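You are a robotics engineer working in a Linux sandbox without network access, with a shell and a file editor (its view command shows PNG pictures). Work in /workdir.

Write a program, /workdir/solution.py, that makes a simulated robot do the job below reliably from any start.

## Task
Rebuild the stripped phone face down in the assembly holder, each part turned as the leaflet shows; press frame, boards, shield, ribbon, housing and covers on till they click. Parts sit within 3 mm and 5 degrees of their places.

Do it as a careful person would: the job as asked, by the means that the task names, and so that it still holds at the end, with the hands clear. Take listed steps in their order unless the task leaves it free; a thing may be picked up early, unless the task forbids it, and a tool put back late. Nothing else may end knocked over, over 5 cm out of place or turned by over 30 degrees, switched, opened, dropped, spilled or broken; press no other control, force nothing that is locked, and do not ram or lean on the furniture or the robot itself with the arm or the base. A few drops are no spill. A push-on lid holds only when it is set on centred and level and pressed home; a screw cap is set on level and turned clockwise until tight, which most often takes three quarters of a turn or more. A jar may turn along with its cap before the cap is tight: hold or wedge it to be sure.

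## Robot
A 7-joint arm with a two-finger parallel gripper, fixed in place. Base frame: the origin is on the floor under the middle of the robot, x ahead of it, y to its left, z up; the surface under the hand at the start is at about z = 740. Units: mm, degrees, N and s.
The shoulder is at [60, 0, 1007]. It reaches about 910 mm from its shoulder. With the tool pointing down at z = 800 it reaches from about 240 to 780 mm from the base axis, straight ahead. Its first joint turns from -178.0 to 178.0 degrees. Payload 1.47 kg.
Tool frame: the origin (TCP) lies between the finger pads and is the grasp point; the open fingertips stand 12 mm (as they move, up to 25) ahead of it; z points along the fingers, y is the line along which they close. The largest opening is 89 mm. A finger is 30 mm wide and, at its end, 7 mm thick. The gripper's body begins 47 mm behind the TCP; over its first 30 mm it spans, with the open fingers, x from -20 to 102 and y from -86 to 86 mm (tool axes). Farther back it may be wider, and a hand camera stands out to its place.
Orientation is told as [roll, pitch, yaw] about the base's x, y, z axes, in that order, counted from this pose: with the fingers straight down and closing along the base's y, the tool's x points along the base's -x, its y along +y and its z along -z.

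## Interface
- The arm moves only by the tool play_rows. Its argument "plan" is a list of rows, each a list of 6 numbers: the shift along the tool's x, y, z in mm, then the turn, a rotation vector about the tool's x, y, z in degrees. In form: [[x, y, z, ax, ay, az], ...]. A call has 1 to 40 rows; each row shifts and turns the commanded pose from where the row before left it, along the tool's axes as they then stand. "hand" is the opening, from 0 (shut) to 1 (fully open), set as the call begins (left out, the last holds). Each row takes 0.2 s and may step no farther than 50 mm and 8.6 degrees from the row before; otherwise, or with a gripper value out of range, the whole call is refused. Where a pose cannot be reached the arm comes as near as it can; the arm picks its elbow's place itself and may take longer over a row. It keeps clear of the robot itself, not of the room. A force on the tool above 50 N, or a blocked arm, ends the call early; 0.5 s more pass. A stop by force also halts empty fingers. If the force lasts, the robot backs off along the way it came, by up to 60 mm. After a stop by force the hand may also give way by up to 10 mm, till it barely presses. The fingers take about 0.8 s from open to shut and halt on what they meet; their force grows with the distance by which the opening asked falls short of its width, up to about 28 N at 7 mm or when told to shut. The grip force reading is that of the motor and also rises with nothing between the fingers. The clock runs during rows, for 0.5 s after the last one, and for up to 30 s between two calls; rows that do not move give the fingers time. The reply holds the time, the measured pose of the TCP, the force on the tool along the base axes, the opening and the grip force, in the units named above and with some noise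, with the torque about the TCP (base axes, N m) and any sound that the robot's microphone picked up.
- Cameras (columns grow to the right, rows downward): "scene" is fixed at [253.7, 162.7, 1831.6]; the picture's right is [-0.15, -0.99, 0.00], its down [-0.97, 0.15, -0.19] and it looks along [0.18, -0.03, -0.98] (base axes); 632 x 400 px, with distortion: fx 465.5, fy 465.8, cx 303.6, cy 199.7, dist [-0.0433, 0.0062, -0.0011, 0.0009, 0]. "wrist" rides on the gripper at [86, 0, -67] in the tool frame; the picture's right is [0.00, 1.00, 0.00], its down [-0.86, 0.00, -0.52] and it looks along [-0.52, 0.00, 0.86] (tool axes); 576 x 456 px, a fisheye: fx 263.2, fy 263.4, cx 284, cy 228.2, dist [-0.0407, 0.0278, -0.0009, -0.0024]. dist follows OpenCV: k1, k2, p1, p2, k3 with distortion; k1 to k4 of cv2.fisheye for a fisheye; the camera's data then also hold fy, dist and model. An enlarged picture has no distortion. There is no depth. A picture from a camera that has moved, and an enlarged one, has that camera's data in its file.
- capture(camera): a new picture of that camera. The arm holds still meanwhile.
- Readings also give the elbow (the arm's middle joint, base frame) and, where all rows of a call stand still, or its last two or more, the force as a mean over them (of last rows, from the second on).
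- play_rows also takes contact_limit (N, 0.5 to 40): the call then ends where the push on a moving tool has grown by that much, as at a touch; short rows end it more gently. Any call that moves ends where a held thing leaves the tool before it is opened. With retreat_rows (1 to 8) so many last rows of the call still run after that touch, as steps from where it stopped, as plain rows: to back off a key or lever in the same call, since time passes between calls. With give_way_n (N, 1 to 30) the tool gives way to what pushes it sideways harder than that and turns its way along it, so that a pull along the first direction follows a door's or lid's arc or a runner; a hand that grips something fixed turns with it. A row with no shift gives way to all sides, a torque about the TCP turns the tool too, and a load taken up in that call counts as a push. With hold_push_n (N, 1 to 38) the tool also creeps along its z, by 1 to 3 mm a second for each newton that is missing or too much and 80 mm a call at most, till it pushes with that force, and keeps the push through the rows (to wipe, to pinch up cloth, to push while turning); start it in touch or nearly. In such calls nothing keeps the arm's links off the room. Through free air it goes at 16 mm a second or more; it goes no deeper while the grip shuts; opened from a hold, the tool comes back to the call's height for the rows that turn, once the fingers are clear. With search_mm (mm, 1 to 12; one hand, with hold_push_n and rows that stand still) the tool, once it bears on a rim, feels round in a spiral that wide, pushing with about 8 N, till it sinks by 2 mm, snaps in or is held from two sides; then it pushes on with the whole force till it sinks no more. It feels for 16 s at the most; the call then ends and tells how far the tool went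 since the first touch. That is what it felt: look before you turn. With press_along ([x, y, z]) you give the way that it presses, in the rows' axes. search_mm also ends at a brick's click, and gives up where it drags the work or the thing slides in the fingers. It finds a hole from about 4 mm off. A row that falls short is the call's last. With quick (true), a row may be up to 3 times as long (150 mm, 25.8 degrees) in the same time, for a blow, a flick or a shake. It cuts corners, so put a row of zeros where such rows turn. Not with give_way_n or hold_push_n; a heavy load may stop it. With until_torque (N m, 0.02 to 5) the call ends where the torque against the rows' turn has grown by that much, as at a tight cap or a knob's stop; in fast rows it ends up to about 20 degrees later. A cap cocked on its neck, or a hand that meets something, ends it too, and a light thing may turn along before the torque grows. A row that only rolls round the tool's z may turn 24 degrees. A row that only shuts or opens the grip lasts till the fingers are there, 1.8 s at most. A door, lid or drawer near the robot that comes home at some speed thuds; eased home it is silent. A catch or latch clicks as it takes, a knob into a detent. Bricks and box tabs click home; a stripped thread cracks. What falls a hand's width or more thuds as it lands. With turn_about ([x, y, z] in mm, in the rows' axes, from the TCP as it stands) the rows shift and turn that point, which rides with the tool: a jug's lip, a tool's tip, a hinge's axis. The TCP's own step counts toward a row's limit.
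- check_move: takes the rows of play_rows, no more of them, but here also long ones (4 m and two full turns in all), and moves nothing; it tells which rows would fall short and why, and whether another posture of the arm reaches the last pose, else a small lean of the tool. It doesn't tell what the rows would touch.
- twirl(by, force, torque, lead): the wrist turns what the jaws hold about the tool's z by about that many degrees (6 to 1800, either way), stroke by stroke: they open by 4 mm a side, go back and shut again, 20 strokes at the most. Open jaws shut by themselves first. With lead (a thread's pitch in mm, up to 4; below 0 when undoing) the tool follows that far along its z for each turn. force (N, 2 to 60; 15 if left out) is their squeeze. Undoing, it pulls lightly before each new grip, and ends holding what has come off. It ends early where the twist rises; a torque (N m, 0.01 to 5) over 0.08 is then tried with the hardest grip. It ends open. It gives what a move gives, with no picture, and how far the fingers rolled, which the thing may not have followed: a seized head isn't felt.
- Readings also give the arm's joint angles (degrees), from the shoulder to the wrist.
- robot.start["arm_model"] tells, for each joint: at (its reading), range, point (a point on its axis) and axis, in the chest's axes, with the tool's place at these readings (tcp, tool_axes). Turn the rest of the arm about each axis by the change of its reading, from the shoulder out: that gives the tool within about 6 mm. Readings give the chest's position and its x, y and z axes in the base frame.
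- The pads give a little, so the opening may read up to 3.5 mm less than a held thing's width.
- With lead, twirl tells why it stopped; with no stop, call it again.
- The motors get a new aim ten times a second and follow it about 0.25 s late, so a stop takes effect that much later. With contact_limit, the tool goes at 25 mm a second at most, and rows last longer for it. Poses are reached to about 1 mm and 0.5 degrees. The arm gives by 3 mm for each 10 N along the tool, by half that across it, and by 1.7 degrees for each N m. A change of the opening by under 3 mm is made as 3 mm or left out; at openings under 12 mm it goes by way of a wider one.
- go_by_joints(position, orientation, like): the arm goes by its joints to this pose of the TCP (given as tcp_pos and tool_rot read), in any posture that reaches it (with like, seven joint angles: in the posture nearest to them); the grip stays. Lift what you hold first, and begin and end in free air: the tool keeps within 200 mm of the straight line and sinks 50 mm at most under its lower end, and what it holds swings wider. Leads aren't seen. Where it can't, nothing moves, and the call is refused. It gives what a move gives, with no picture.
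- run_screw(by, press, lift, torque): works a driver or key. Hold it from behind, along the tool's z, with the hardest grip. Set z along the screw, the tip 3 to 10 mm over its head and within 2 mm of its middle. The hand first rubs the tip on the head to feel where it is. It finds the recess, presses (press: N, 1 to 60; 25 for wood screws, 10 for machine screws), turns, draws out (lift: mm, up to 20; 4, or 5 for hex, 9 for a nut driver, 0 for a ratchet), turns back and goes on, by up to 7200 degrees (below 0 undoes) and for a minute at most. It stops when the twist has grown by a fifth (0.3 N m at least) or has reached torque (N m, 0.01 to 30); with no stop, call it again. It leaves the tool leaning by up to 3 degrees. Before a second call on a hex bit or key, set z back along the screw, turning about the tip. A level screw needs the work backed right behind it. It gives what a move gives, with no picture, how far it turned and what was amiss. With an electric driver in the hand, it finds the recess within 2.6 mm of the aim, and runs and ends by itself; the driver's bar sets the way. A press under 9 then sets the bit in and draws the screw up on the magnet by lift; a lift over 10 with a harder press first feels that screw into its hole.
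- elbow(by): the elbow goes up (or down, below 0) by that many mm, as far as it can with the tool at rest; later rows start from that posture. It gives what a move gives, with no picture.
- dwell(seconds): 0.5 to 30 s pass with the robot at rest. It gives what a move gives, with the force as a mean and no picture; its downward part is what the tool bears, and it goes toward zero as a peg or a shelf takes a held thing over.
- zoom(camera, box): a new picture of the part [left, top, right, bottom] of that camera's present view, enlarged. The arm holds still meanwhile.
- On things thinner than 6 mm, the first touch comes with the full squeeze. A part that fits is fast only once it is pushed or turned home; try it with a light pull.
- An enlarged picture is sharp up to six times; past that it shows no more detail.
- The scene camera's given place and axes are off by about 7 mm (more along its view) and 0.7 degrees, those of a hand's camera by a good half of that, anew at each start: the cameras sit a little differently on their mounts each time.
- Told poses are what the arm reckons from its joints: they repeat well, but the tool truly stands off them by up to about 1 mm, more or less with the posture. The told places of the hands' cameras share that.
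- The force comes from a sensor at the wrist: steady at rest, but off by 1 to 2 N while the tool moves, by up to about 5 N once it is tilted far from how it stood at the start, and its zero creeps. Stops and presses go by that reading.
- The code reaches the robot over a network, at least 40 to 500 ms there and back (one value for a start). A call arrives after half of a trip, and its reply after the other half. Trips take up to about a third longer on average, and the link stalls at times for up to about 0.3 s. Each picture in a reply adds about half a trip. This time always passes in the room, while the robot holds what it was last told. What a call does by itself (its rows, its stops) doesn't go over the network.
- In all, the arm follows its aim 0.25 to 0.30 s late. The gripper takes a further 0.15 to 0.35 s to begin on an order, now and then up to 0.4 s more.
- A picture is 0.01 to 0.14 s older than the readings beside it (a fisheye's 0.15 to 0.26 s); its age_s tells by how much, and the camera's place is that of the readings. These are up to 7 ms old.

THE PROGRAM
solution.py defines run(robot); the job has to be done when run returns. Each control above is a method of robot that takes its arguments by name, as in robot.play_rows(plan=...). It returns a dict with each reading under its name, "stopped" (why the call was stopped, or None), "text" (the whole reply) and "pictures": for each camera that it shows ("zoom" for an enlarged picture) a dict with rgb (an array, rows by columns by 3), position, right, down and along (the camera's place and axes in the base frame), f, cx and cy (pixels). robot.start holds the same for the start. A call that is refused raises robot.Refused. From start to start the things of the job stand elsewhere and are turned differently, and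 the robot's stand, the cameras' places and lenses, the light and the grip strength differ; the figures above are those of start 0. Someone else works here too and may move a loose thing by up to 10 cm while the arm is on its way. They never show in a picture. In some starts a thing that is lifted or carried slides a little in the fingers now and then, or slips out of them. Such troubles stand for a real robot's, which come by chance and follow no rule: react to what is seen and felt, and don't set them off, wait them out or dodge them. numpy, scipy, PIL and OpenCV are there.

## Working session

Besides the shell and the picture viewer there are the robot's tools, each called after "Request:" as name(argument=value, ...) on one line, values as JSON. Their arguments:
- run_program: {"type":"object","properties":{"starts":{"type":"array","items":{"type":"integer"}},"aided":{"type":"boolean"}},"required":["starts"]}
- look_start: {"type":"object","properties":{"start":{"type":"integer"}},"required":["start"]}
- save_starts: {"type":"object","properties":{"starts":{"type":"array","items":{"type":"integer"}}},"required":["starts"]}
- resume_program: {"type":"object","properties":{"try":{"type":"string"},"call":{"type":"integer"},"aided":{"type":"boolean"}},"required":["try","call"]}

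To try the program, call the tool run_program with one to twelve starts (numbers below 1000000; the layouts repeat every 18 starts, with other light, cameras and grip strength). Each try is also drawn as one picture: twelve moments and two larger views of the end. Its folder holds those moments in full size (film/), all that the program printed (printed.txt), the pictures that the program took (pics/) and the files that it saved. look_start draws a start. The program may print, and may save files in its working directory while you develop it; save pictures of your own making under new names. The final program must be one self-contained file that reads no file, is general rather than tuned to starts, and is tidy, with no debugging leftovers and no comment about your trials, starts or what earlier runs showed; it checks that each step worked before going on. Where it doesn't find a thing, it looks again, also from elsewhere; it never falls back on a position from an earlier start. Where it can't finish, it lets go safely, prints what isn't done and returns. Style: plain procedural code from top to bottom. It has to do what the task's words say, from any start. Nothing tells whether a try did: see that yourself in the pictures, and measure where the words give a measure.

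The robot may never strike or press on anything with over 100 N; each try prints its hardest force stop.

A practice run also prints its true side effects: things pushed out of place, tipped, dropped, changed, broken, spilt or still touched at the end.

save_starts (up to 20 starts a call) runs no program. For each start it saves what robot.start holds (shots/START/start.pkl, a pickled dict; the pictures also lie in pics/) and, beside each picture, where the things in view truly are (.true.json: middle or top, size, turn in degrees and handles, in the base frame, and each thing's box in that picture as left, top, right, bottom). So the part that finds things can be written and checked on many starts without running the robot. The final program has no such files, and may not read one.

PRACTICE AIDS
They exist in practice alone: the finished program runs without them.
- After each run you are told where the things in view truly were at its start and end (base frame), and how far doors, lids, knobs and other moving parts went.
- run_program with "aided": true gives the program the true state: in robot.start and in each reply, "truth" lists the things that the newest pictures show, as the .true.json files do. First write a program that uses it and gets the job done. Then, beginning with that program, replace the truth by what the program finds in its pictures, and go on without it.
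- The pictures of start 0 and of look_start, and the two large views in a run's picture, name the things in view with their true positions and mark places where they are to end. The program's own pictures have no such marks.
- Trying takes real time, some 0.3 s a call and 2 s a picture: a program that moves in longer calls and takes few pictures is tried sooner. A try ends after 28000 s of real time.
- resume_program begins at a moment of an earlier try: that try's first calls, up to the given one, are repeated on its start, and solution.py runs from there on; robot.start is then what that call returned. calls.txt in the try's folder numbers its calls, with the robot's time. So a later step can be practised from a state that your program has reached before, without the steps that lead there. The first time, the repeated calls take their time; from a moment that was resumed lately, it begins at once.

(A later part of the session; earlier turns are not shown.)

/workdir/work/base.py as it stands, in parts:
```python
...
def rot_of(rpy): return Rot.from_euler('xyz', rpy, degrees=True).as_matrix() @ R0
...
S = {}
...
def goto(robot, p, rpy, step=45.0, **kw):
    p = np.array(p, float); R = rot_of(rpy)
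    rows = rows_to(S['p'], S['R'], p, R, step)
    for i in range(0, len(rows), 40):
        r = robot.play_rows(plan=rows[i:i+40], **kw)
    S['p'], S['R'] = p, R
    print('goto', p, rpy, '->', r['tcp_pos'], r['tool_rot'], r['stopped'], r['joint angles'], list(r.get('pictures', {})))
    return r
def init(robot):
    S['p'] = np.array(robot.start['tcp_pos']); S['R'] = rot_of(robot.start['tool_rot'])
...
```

View /workdir/work/m1.png

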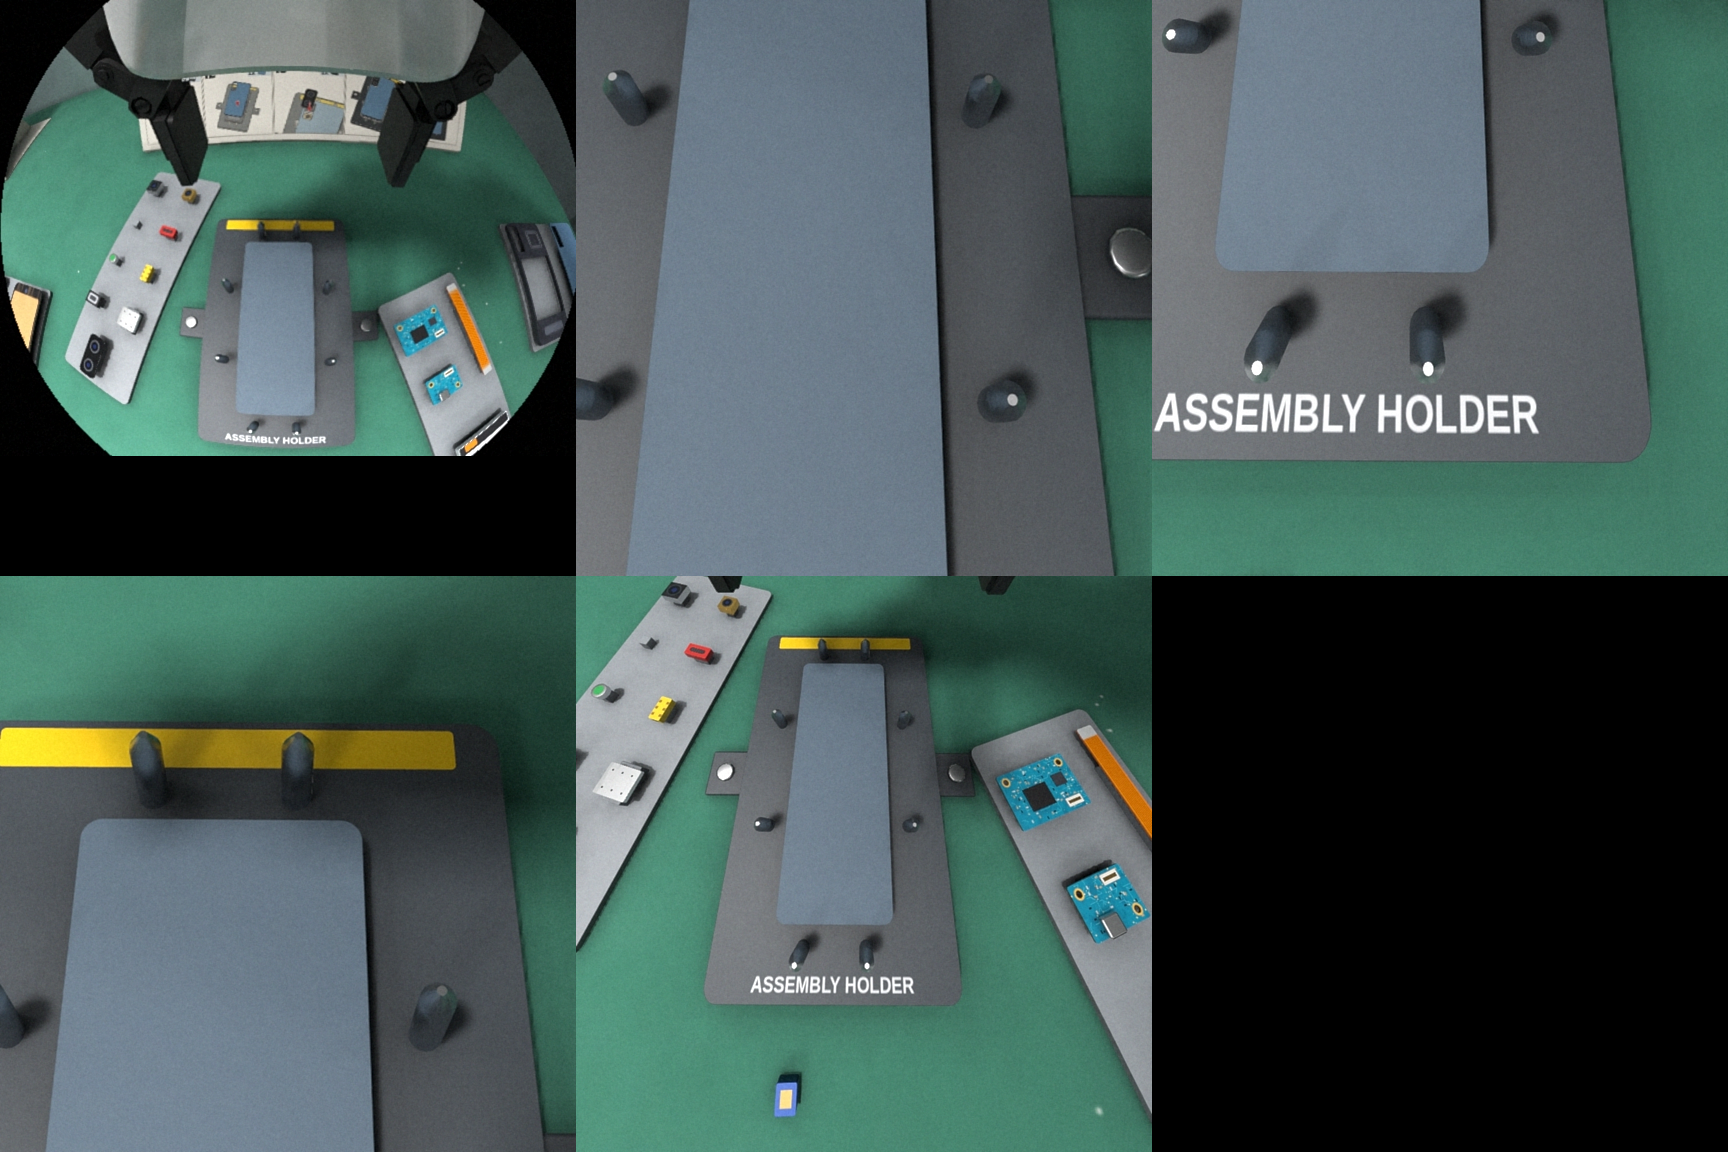

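View /workdir/work/m2.png

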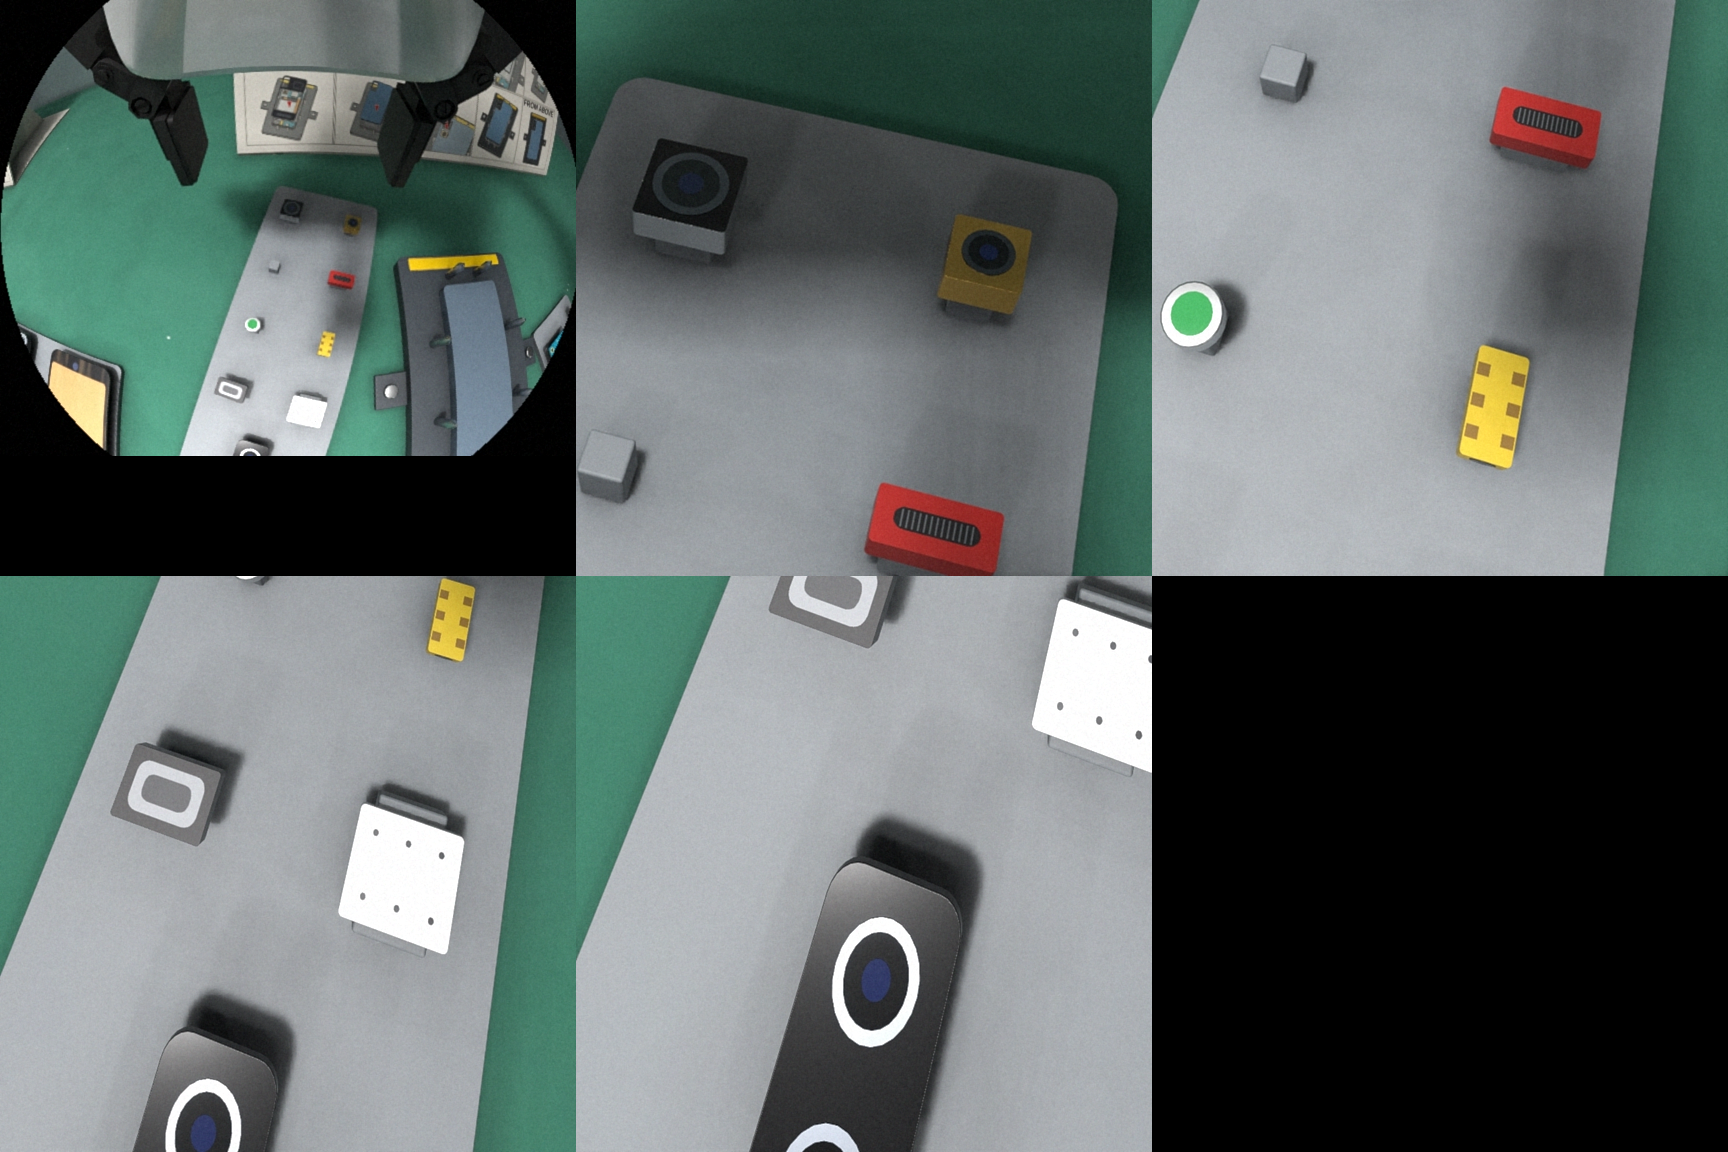

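View /workdir/work/m3.png

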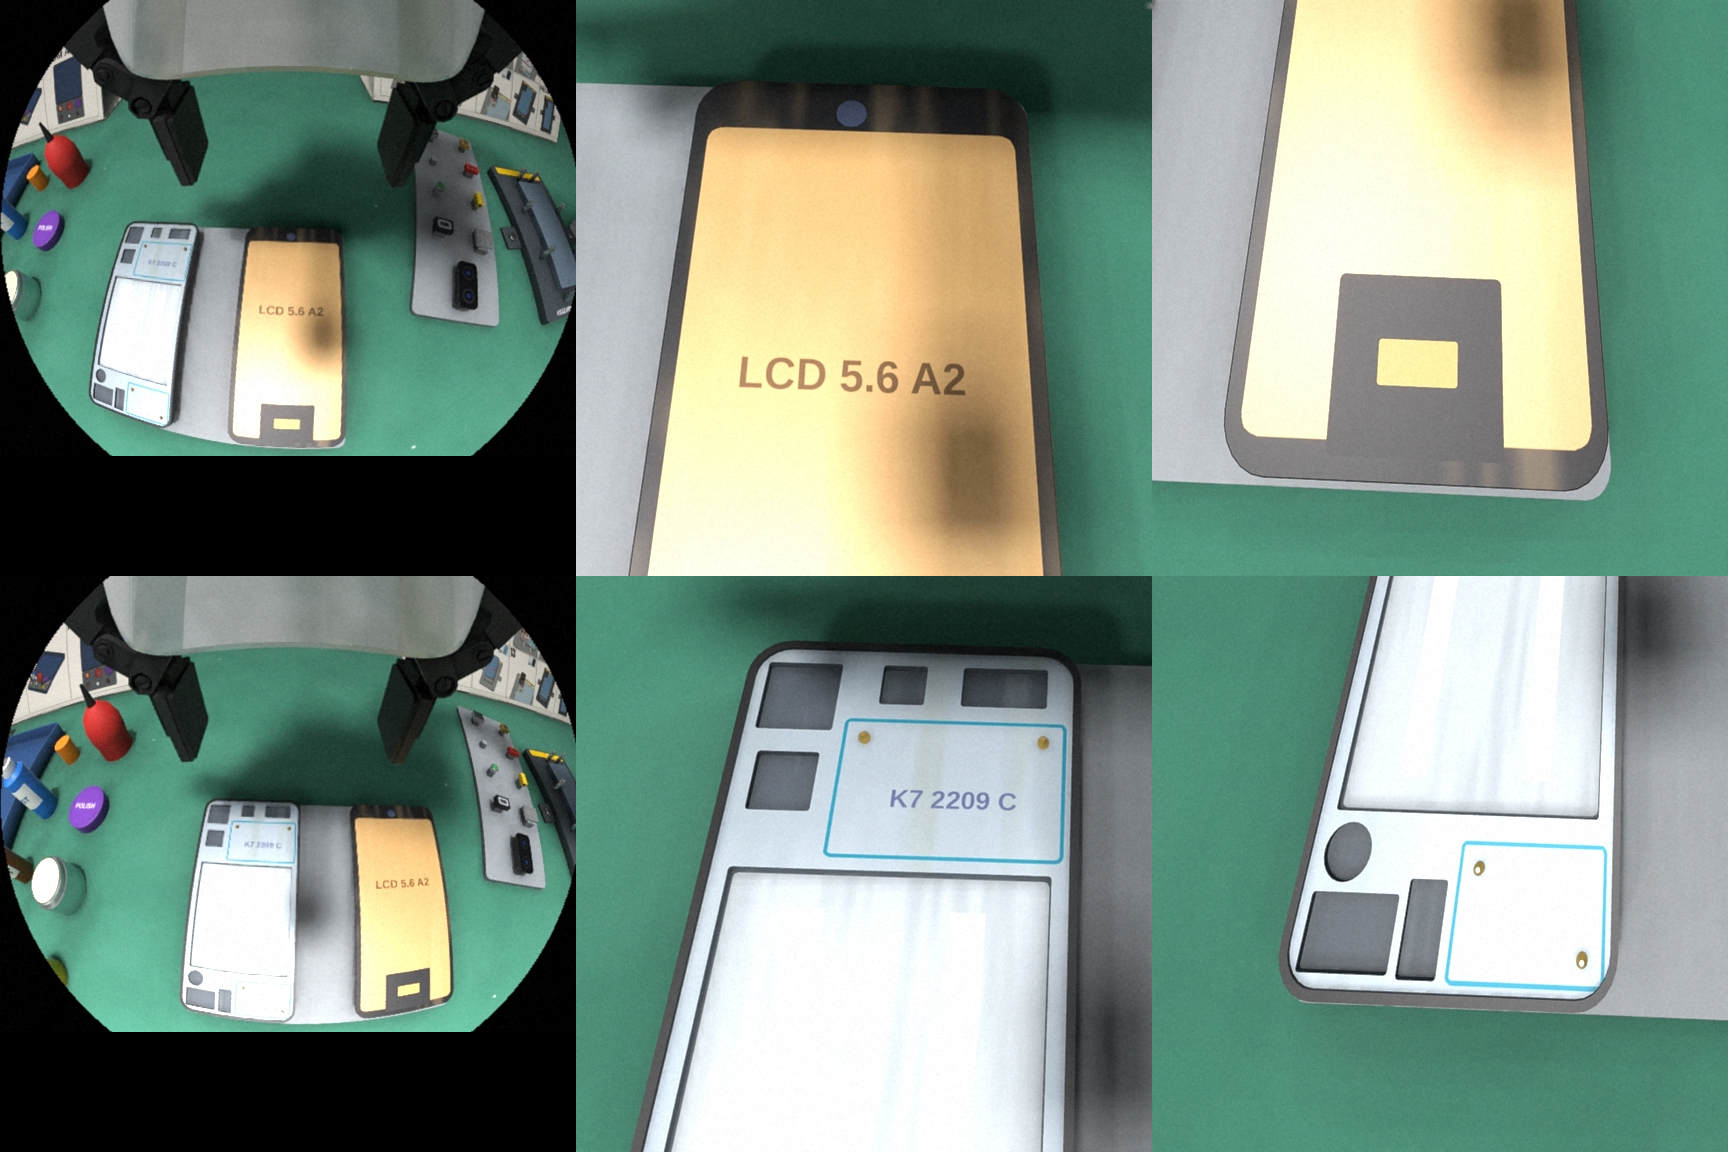

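View /workdir/work/m4.png

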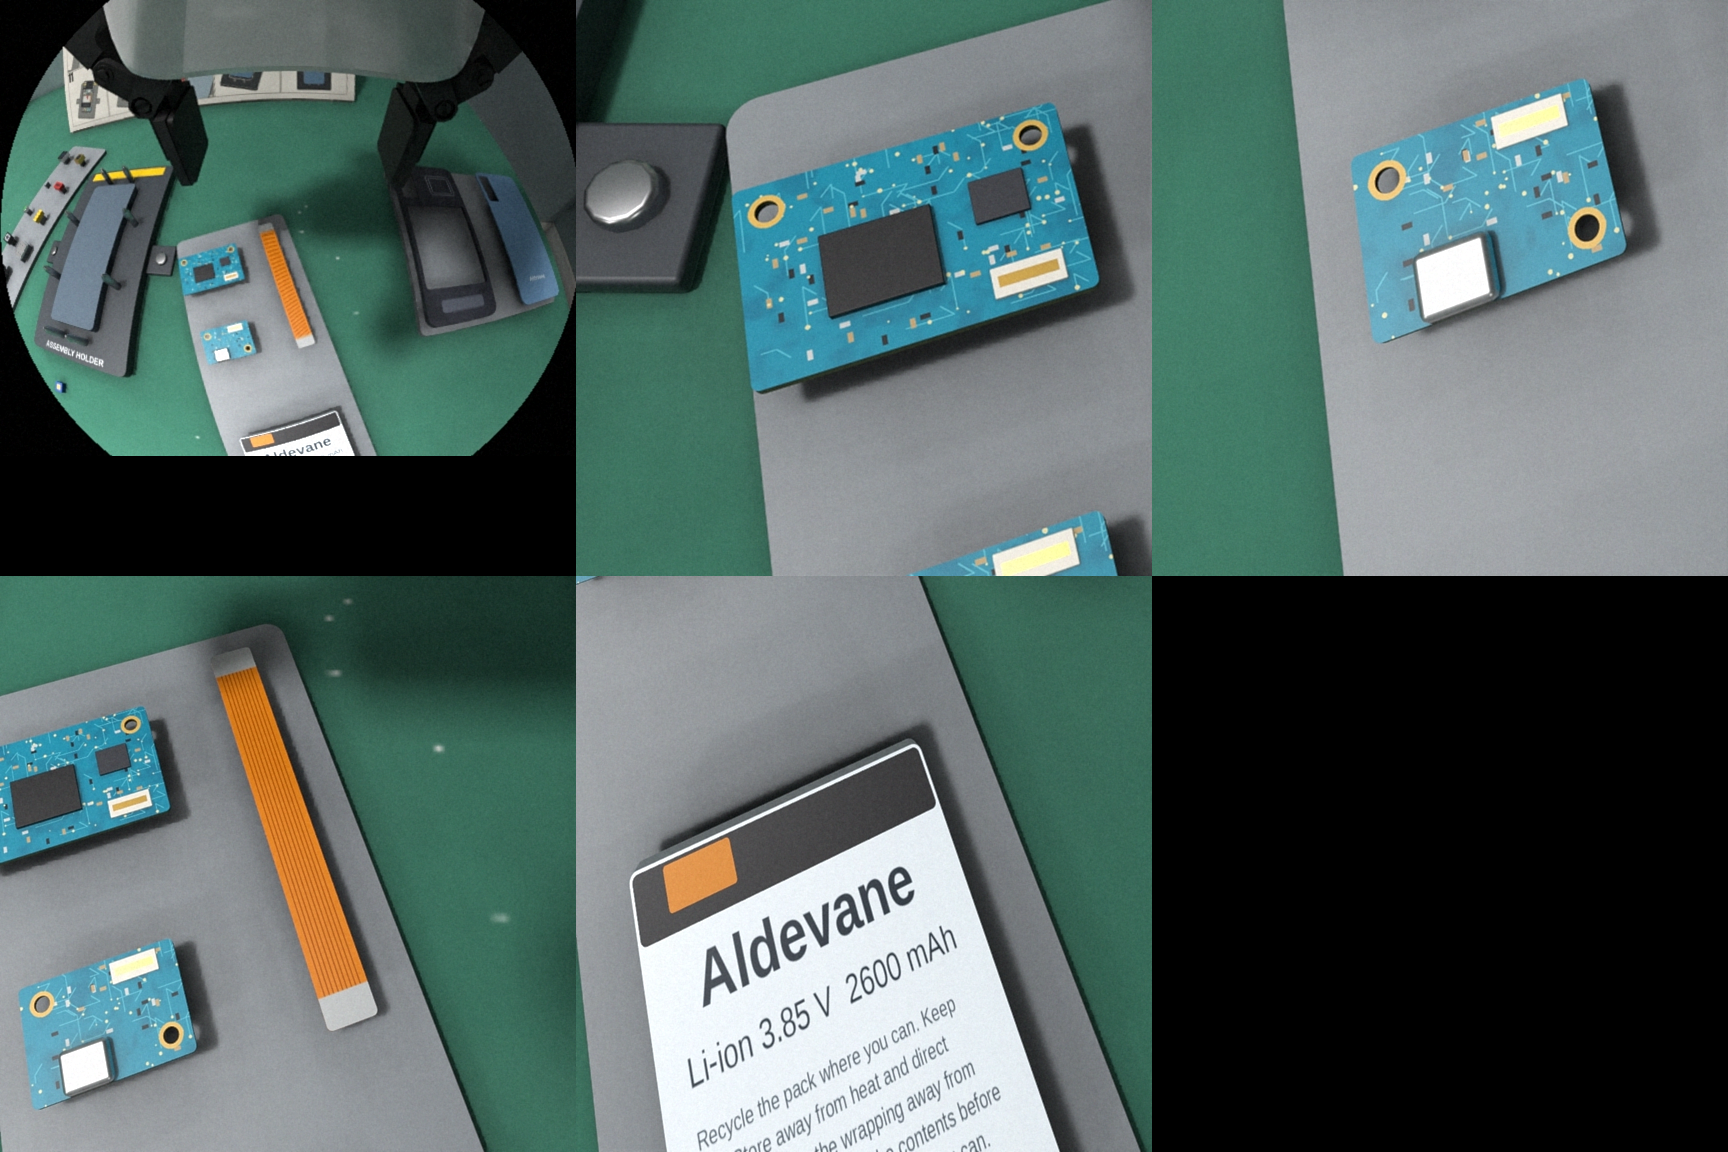

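View /workdir/work/m5.png

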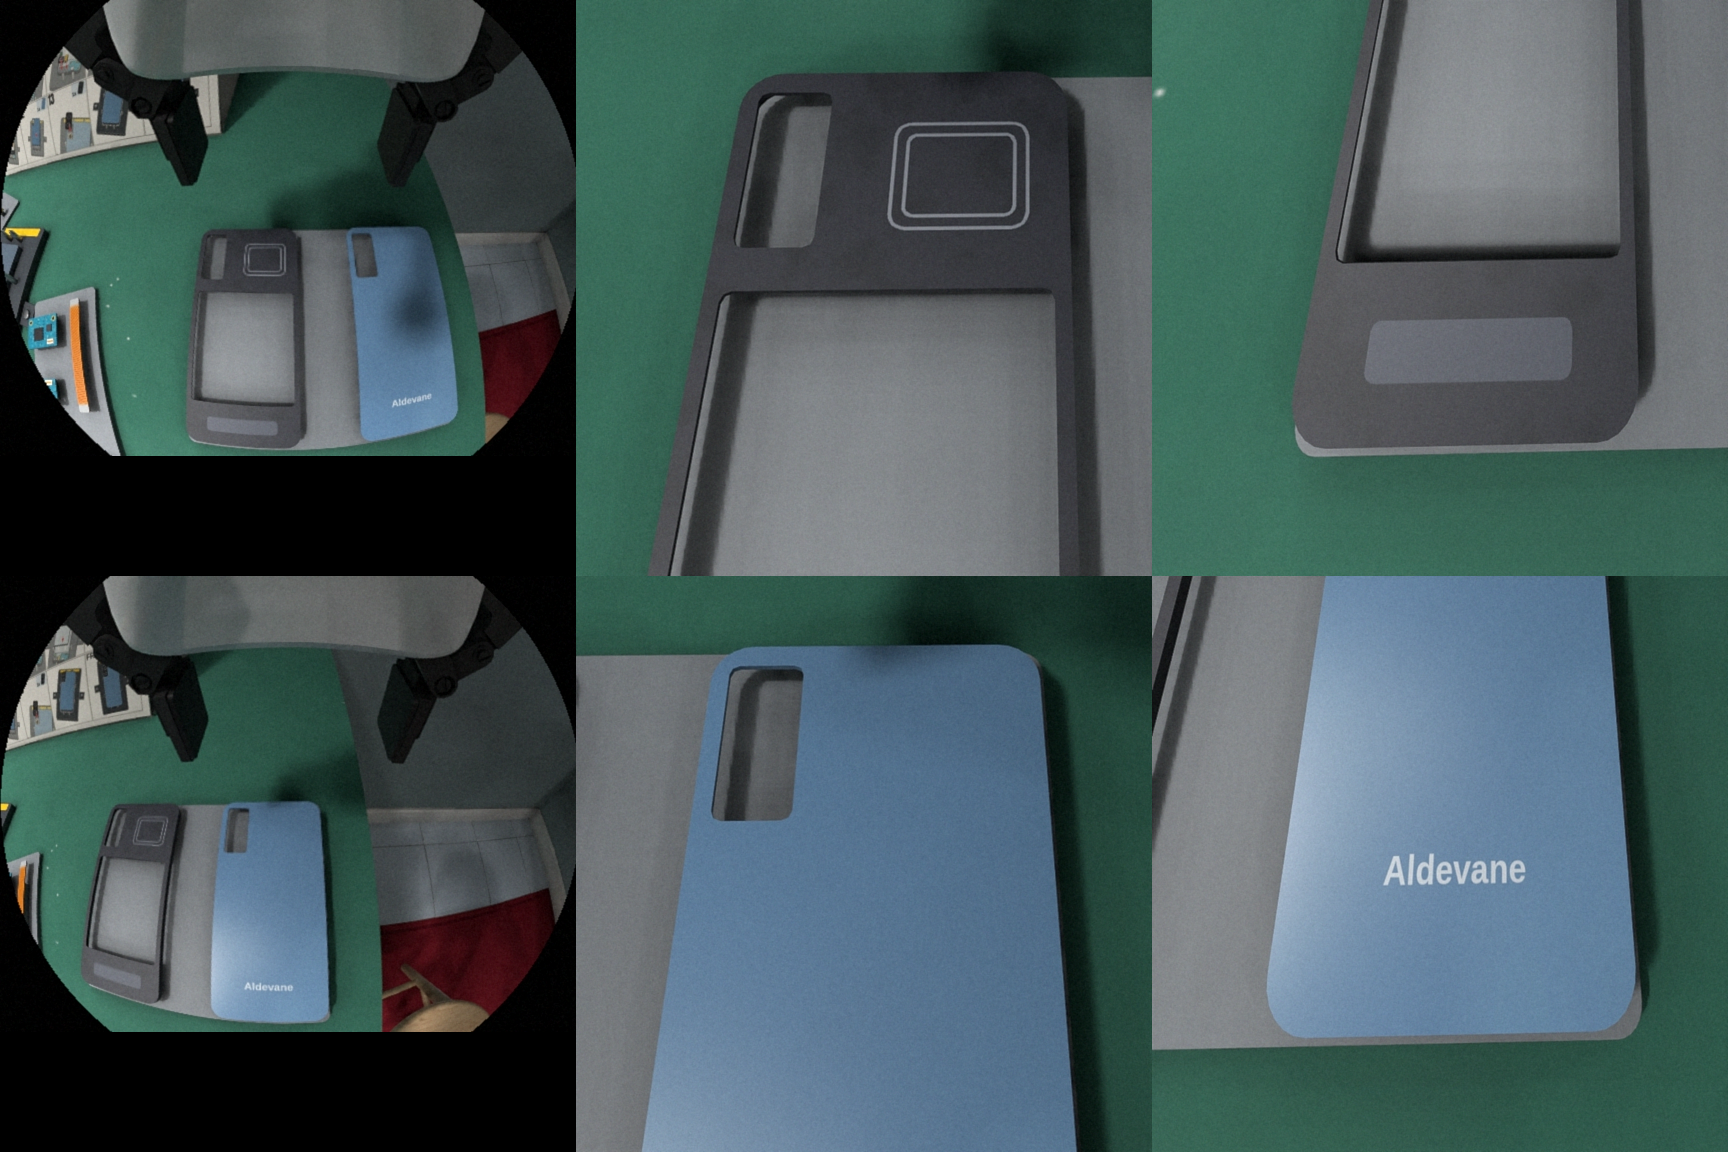

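```bash
cd /workdir && cat work/base.py > solution.py; cat >> solution.py <<'E'
def run(robot):
    init(robot)
    t0=time.time()
    r=robot.go_by_joints(position=[450,0,960],orientation=[0,0,0],like=[0,10,0,90,0,80,0])
    print(r['text']); print(list(r.keys()))
    S['p']=np.array([450.,0,960]);S['R']=rot_of([0,0,0])
    for p,y in (([496,458,880],0),([150,600,900],45),([496,0,880],0),([450,-380,880],0),([500,60,880],90),([500,60,880],-90),([400,200,880],0)):
        r=goto(robot,p,[0,0,y]); print('   ',r['elbow'],r['t'])
    print(robot.check_move(plan=[[-420,-100,100,0,0,0]]))
    r=goto(robot,[400,200,800],[0,0,0])
    for d in ([0,0,0],[.2,0,0],[.2,0,0],[.2,0,0],[-.2,0,0],[-.2,0,0],[-.2,0,0],[0,.3,0],[0,.3,0],[0,-.3,0],[0,-.3,0],[0,0,.3],[0,0,.3],[0,0,-.3],[0,0,-.3],[0,0,0],[0,0,0]):
        r=robot.play_rows(plan=[d+[0,0,0]]); print(d,r['tcp_pos'],r['tool_rot'],r['t'],r['ft_force'])
    for i in range(4):
        r=robot.dwell(seconds=0.5); print('dwell',r['tcp_pos'],r['tool_rot'],r['t'],r['ft_force'])
    print(time.time()-t0)
E
```

```text
(no output)
```

Request:
run_program(starts=[0], aided=true)

```text
start 0: the program ran to its end; ended at 58 s after 31 calls; force stops 0; side effects: none; picture: runs/005_start0/film.png
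truly, at the start (base frame, mm): copper backed screen middle [428.0, 358.0, 754.0], turned -92.0 degrees; large camera module middle [623.0, 205.0, 756.0], turned -105.0 degrees; gold camera module middle [611.0, 162.0, 756.0], turned -105.0 degrees; blue selfie camera middle [378.0, 92.0, 743.0], turned 2.0 degrees; red ear speaker middle [571.0, 173.0, 755.0], turned -105.0 degrees; round vibration motor middle [542.0, 227.0, 755.0], turned -105.0 degrees; black loudspeaker middle [502.0, 238.0, 756.0], turned -105.0 degrees; yellow headphone jack middle [530.0, 184.0, 756.0], turned -105.0 degrees; white pouch battery middle [360.0, -98.0, 755.0], turned -71.0 degrees; pocketed middle frame middle [431.0, 458.0, 756.0], turned -92.0 degrees; large teal circuit board middle [487.0, -35.0, 754.0], turned -71.0 degrees; small teal port board middle [440.0, -51.0, 755.0], turned -71.0 degrees; silver shield can middle [490.0, 195.0, 754.0], turned -105.0 degrees; orange ribbon link middle [481.0, -84.0, 753.0], turned -71.0 degrees; black inner housing middle [516.0, -210.0, 752.0], turned -89.0 degrees; steel blue back plate middle [517.0, -310.0, 754.0], turned -89.0 degrees
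truly, at the end (base frame, mm): copper backed screen middle [428.0, 358.0, 754.0], turned -92.0 degrees; large camera module middle [623.0, 205.0, 756.0], turned -105.0 degrees; gold camera module middle [611.0, 162.0, 756.0], turned -105.0 degrees; red ear speaker middle [571.0, 173.0, 755.0], turned -105.0 degrees; black loudspeaker middle [502.0, 238.0, 756.0], turned -105.0 degrees; white pouch battery middle [360.0, -98.0, 755.0], turned -71.0 degrees; pocketed middle frame middle [431.0, 458.0, 756.0], turned -92.0 degrees; large teal circuit board middle [487.0, -35.0, 754.0], turned -71.0 degrees; small teal port board middle [440.0, -51.0, 755.0], turned -71.0 degrees; silver shield can middle [490.0, 195.0, 754.0], turned -105.0 degrees; orange ribbon link middle [481.0, -84.0, 753.0], turned -71.0 degrees; black inner housing middle [516.0, -210.0, 752.0], turned -89.0 degrees; steel blue back plate middle [517.0, -310.0, 754.0], turned -89.0 degrees; twin lens cover middle [451.0, 229.0, 755.0], turned -105.0 degrees; circuit rest middle [418.0, -78.0, 746.0], turned -71.0 degrees; wide parts rest middle [517.0, -260.0, 746.0], turned -89.0 degrees
2.0], 'yaw': -71.0, 'tilt': 0, 'foot_top_z': [753.0, 755.0]}, {'name': 'small teal port board', 'centre': [440.0, -51.0, 755.0], 'size': [30.0, 21.0, 4.0], 'yaw': -71.0, 'tilt': 0, 'foot_top_z': [753.0, 757.0]}, {'name': 'silver shield can', 'centre': [490.0, 195.0, 754.0], 'size': [19.0, 16.0, 3.0], 'yaw': -105.0, 'tilt': 0, 'foot_top_z': [753.0, 756.0]}, {'name': 'orange ribbon link', 'centre': [481.0, -84.0, 753.0], 'size': [10.0, 87.0, 2.0], 'yaw': -71.0, 'tilt': 0, 'foot_top_z': [752.0, 754.0]}, {'name': 'black inner housing', 'centre': [516.0, -210.0, 752.0], 'size': [66.0, 142.0, 5.0], 'yaw': -89.0, 'tilt':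 0, 'foot_top_z': [749.0, 754.0]}, {'name': 'steel blue back plate', 'centre': [517.0, -310.0, 754.0], 'size': [66.0, 142.0, 1.0], 'yaw': -89.0, 'tilt': 0, 'foot_top_z': [753.0, 754.0]}], 'pictures': {}}
goto [400. 200. 800.] [0, 0, 0] -> [323.7, -38.2, 816.1] [0.0, 0.4, 23.3] None [-84.6, -102.6, 76.4, 160.2, 81.1, 106.4, 92.0] []
[0, 0, 0] [323.9, -38.4, 815.7] [-0.1, 0.3, 23.3] 34.7 [-0.3, -0.1, 0.2]
[0.2, 0, 0] [323.9, -38.3, 815.7] [-0.1, 0.3, 23.3] 35.7 [-0.2, 0.0, 0.1]
[0.2, 0, 0] [323.0, -38.4, 815.7] [-0.1, 0.3, 23.3] 36.8 [0.3, -0.6, 0.0]
[0.2, 0, 0] [322.9, -38.4, 815.7] [0.0, 0.3, 23.3] 38.1 [0.3, -0.6, 0.1]
[-0.2, 0, 0] [322.8, -38.2, 815.6] [0.0, 0.3, 23.3] 39.1 [0.2, -0.6, 0.2]
[-0.2, 0, 0] [322.9, -38.3, 815.7] [0.0, 0.3, 23.3] 40.4 [0.3, -0.3, 0.3]
[-0.2, 0, 0] [322.9, -38.3, 815.6] [0.0, 0.3, 23.3] 41.5 [0.0, -0.4, 0.3]
[0, 0.3, 0] [322.9, -38.2, 815.7] [0.1, 0.3, 23.3] 42.8 [0.2, -0.4, 0.5]
[0, 0.3, 0] [323.0, -37.6, 815.7] [-0.1, 0.3, 23.3] 43.9 [0.1, -0.3, 0.3]
[0, -0.3, 0] [323.2, -37.7, 815.8] [-0.1, 0.3, 23.3] 45.0 [0.1, -0.4, 0.4]
[0, -0.3, 0] [323.2, -37.7, 815.8] [-0.1, 0.3, 23.3] 46.1 [0.0, -0.3, 0.4]
[0, 0, 0.3] [323.2, -37.7, 815.8] [-0.1, 0.3, 23.3] 47.2 [0.1, -0.3, 0.3]
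[0, 0, 0.3] [323.3, -38.0, 815.3] [-0.1, 0.3, 23.2] 48.2 [0.0, -0.3, 0.4]
[0, 0, -0.3] [323.4, -37.9, 815.3] [-0.1, 0.3, 23.3] 49.4 [0.1, -0.2, 0.3]
[0, 0, -0.3] [323.4, -37.9, 815.3] [-0.1, 0.3, 23.3] 50.4 [0.0, -0.2, 0.5]
[0, 0, 0] [323.4, -37.9, 815.3] [-0.1, 0.3, 23.3] 51.5 [0.0, -0.2, 0.4]
[0, 0, 0] [323.4, -37.9, 815.3] [-0.1, 0.3, 23.3] 52.6 [0.0, -0.2, 0.3]
dwell [323.4, -37.9, 815.3] [-0.1, 0.3, 23.3] 54.0 [0.0, -0.2, 0.3]
dwell [323.4, -37.9, 815.3] [-0.1, 0.3, 23.3] 55.4 [0.0, -0.3, 0.4]
dwell [323.4, -37.9, 815.3] [-0.1, 0.3, 23.3] 56.7 [0.0, -0.2, 0.4]
dwell [323.4, -37.9, 815.3] [-0.1, 0.3, 23.3] 58.1 [0.0, -0.2, 0.2]
65.32980585098267
```

```bash
cd /workdir; cat runs/005_start0/printed.txt
```

```text
t: 6.2
tcp_pos: [450.4, -0.4, 960.2]
tool_rot: [0.1, -0.2, 0.0]
ft_force: [-0.2, 0.2, 0.4]
wrist_torque: [-0.03, -0.04, 0.01]
opening: 88.9
finger_force: 0.1
joint angles: [-107.6, -92.9, 56.4, 125.8, 71.5, 118.5, 122.7]
elbow: [191.2, 267.0, 1021.1]
chest position: [-0.1, -0.1, 1006.9]
chest axes: [[1.0, 0.0, 0.0], [0.0, 1.0, 0.0], [0.0, 0.0, 1.0]]
['stopped', 'text', 't', 'tcp_pos', 'tool_rot', 'ft_force', 'wrist_torque', 'opening', 'finger_force', 'joint angles', 'elbow', 'chest position', 'chest axes', 'truth', 'pictures']
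goto [496. 458. 880.] [0, 0, 0] -> [483.1, 343.9, 898.3] [0.1, 0.1, 0.4] None [-87.3, -96.1, 64.6, 99.0, 92.5, 116.1, 175.3] []
    [93.0, 296.1, 998.1] 9.0
goto [150. 600. 900.] [0, 0, 45] -> [203.2, 456.6, 914.6] [-0.1, -0.1, 36.7] None [-52.7, -108.7, 52.7, 112.9, 95.4, 130.7, 166.0] []
    [-80.9, 253.8, 943.0] 11.4
goto [496.   0. 880.] [0, 0, 0] -> [459.4, -188.0, 896.8] [-0.3, 0.1, -8.1] None [-126.8, -72.3, 76.5, 123.3, 67.7, 90.9, 115.7] []
    [266.1, 190.0, 1108.1] 15.7
goto [ 450. -380.  880.] [0, 0, 0] -> [358.9, -556.7, 898.4] [0.0, 0.1, -8.3] None [-79.4, 37.7, 25.0, 78.6, -16.3, 67.2, 135.6] []
    [122.2, -208.9, 1209.9] 20.3
goto [500.  60. 880.] [0, 0, 90] -> [472.0, -127.6, 896.7] [0.0, 0.4, 81.8] None [-67.8, -3.5, 50.4, 131.8, 2.9, 50.4, 78.8] []
    [102.8, 0.9, 1300.8] 23.6
goto [500.  60. 880.] [0, 0, -90] -> [471.7, -127.4, 894.2] [-0.5, 0.1, -66.9] None [-131.9, -107.9, 59.2, 123.7, 88.3, 125.2, 175.5] []
    [285.0, 183.9, 942.8] 28.6
goto [400. 200. 880.] [0, 0, 0] -> [323.6, -38.6, 895.5] [-0.2, 0.2, 23.4] None [-91.7, -98.4, 59.3, 153.9, 65.1, 110.5, 88.7] []
    [113.8, 291.9, 991.0] 31.9
{'stopped': None, 'text': 'every row is in reach', 'every row is in reach': '', 'truth': [{'name': 'copper backed screen', 'centre': [428.0, 358.0, 754.0], 'size': [66.0, 142.0, 2.0], 'yaw': -92.0, 'tilt': 0, 'foot_top_z': [753.0, 755.0]}, {'name': 'large camera module', 'centre': [623.0, 205.0, 756.0], 'size': [14.0, 14.0, 6.0], 'yaw': -105.0, 'tilt': 0, 'foot_top_z': [753.0, 759.0]}, {'name': 'gold camera module', 'centre': [611.0, 162.0, 756.0], 'size': [11.0, 11.0, 6.0], 'yaw': -105.0, 'tilt': 0, 'foot_top_z': [753.0, 759.0]}, {'name': 'blue selfie camera', 'centre': [378.0, 92.0, 743.0], 'size': [8.0, 8.0, 5.0], 'yaw': 2.0, 'tilt': 0, 'foot_top_z': [740.0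, 745.0]}, {'name': 'red ear speaker', 'centre': [571.0, 173.0, 755.0], 'size': [16.0, 8.0, 5.0], 'yaw': -105.0, 'tilt': 0, 'foot_top_z': [753.0, 758.0]}, {'name': 'round vibration motor', 'centre': [542.0, 227.0, 755.0], 'size': [9.0, 9.0, 5.0], 'yaw': -105.0, 'tilt': 0, 'foot_top_z': [753.0, 758.0]}, {'name': 'black loudspeaker', 'centre': [502.0, 238.0, 756.0], 'size': [17.0, 11.0, 5.0], 'yaw': -105.0, 'tilt': 0, 'foot_top_z': [753.0, 758.0]}, {'name': 'yellow headphone jack', 'centre': [530.0, 184.0, 756.0], 'size': [7.0, 14.0, 5.0], 'yaw': -105.0, 'tilt': 0, 'foot_top_z': [753.0, 758.0]}, {'name': 'white pouch battery', 'centre': [360.0, -98.0, 755.0], 'size': [56.0, 66.0, 5.0], 'yaw': -71.0, 'tilt': 0, 'foot_top_z': [753.0, 758.0]}, {'name': 'pocketed middle frame', 'centre': [431.0, 458.0, 756.0], 'size': [66.0, 142.0, 6.0], 'yaw': -92.0, 'tilt': 0, 'foot_top_z': [753.0, 759.0]}, {'name': 'large teal circuit board', 'centre': [487.0, -35.0, 754.0], 'size': [42.0, 27.0, 2.0], 'yaw': -71.0, 'tilt': 0, 'foot_top_z': [753.0, 755.0]}, {'name': 'small teal port board', 'centre': [440.0, -51.0, 755.0], 'size': [30.0, 21.0, 4.0], 'yaw': -71.0, 'tilt': 0, 'foot_top_z': [753.0, 757.0]}, {'name': 'silver shield can', 'centre': [490.0, 195.0, 754.0], 'size': [19.0, 16.0, 3.0], 'yaw': -105.0, 'tilt': 0, 'foot_top_z': [753.0, 756.0]}, {'name': 'orange ribbon link', 'centre': [481.0, -84.0, 753.0], 'size': [10.0, 87.0, 2.0], 'yaw': -71.0, 'tilt': 0, 'foot_top_z': [752.0, 754.0]}, {'name': 'black inner housing', 'centre': [516.0, -210.0, 752.0], 'size': [66.0, 142.0, 5.0], 'yaw': -89.0, 'tilt': 0, 'foot_top_z': [749.0, 754.0]}, {'name': 'steel blue back plate', 'centre': [517.0, -310.0, 754.0], 'size': [66.0, 142.0, 1.0], 'yaw': -89.0, 'tilt': 0, 'foot_top_z': [753.0, 754.0]}], 'pictures':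 {}}
goto [400. 200. 800.] [0, 0, 0] -> [323.7, -38.2, 816.1] [0.0, 0.4, 23.3] None [-84.6, -102.6, 76.4, 160.2, 81.1, 106.4, 92.0] []
[0, 0, 0] [323.9, -38.4, 815.7] [-0.1, 0.3, 23.3] 34.7 [-0.3, -0.1, 0.2]
[0.2, 0, 0] [323.9, -38.3, 815.7] [-0.1, 0.3, 23.3] 35.7 [-0.2, 0.0, 0.1]
[0.2, 0, 0] [323.0, -38.4, 815.7] [-0.1, 0.3, 23.3] 36.8 [0.3, -0.6, 0.0]
[0.2, 0, 0] [322.9, -38.4, 815.7] [0.0, 0.3, 23.3] 38.1 [0.3, -0.6, 0.1]
[-0.2, 0, 0] [322.8, -38.2, 815.6] [0.0, 0.3, 23.3] 39.1 [0.2, -0.6, 0.2]
[-0.2, 0, 0] [322.9, -38.3, 815.7] [0.0, 0.3, 23.3] 40.4 [0.3, -0.3, 0.3]
[-0.2, 0, 0] [322.9, -38.3, 815.6] [0.0, 0.3, 23.3] 41.5 [0.0, -0.4, 0.3]
[0, 0.3, 0] [322.9, -38.2, 815.7] [0.1, 0.3, 23.3] 42.8 [0.2, -0.4, 0.5]
[0, 0.3, 0] [323.0, -37.6, 815.7] [-0.1, 0.3, 23.3] 43.9 [0.1, -0.3, 0.3]
[0, -0.3, 0] [323.2, -37.7, 815.8] [-0.1, 0.3, 23.3] 45.0 [0.1, -0.4, 0.4]
[0, -0.3, 0] [323.2, -37.7, 815.8] [-0.1, 0.3, 23.3] 46.1 [0.0, -0.3, 0.4]
[0, 0, 0.3] [323.2, -37.7, 815.8] [-0.1, 0.3, 23.3] 47.2 [0.1, -0.3, 0.3]
[0, 0, 0.3] [323.3, -38.0, 815.3] [-0.1, 0.3, 23.2] 48.2 [0.0, -0.3, 0.4]
[0, 0, -0.3] [323.4, -37.9, 815.3] [-0.1, 0.3, 23.3] 49.4 [0.1, -0.2, 0.3]
[0, 0, -0.3] [323.4, -37.9, 815.3] [-0.1, 0.3, 23.3] 50.4 [0.0, -0.2, 0.5]
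[0, 0, 0] [323.4, -37.9, 815.3] [-0.1, 0.3, 23.3] 51.5 [0.0, -0.2, 0.4]
[0, 0, 0] [323.4, -37.9, 815.3] [-0.1, 0.3, 23.3] 52.6 [0.0, -0.2, 0.3]
dwell [323.4, -37.9, 815.3] [-0.1, 0.3, 23.3] 54.0 [0.0, -0.2, 0.3]
dwell [323.4, -37.9, 815.3] [-0.1, 0.3, 23.3] 55.4 [0.0, -0.3, 0.4]
dwell [323.4, -37.9, 815.3] [-0.1, 0.3, 23.3] 56.7 [0.0, -0.2, 0.4]
dwell [323.4, -37.9, 815.3] [-0.1, 0.3, 23.3] 58.1 [0.0, -0.2, 0.2]
65.32980585098267
```

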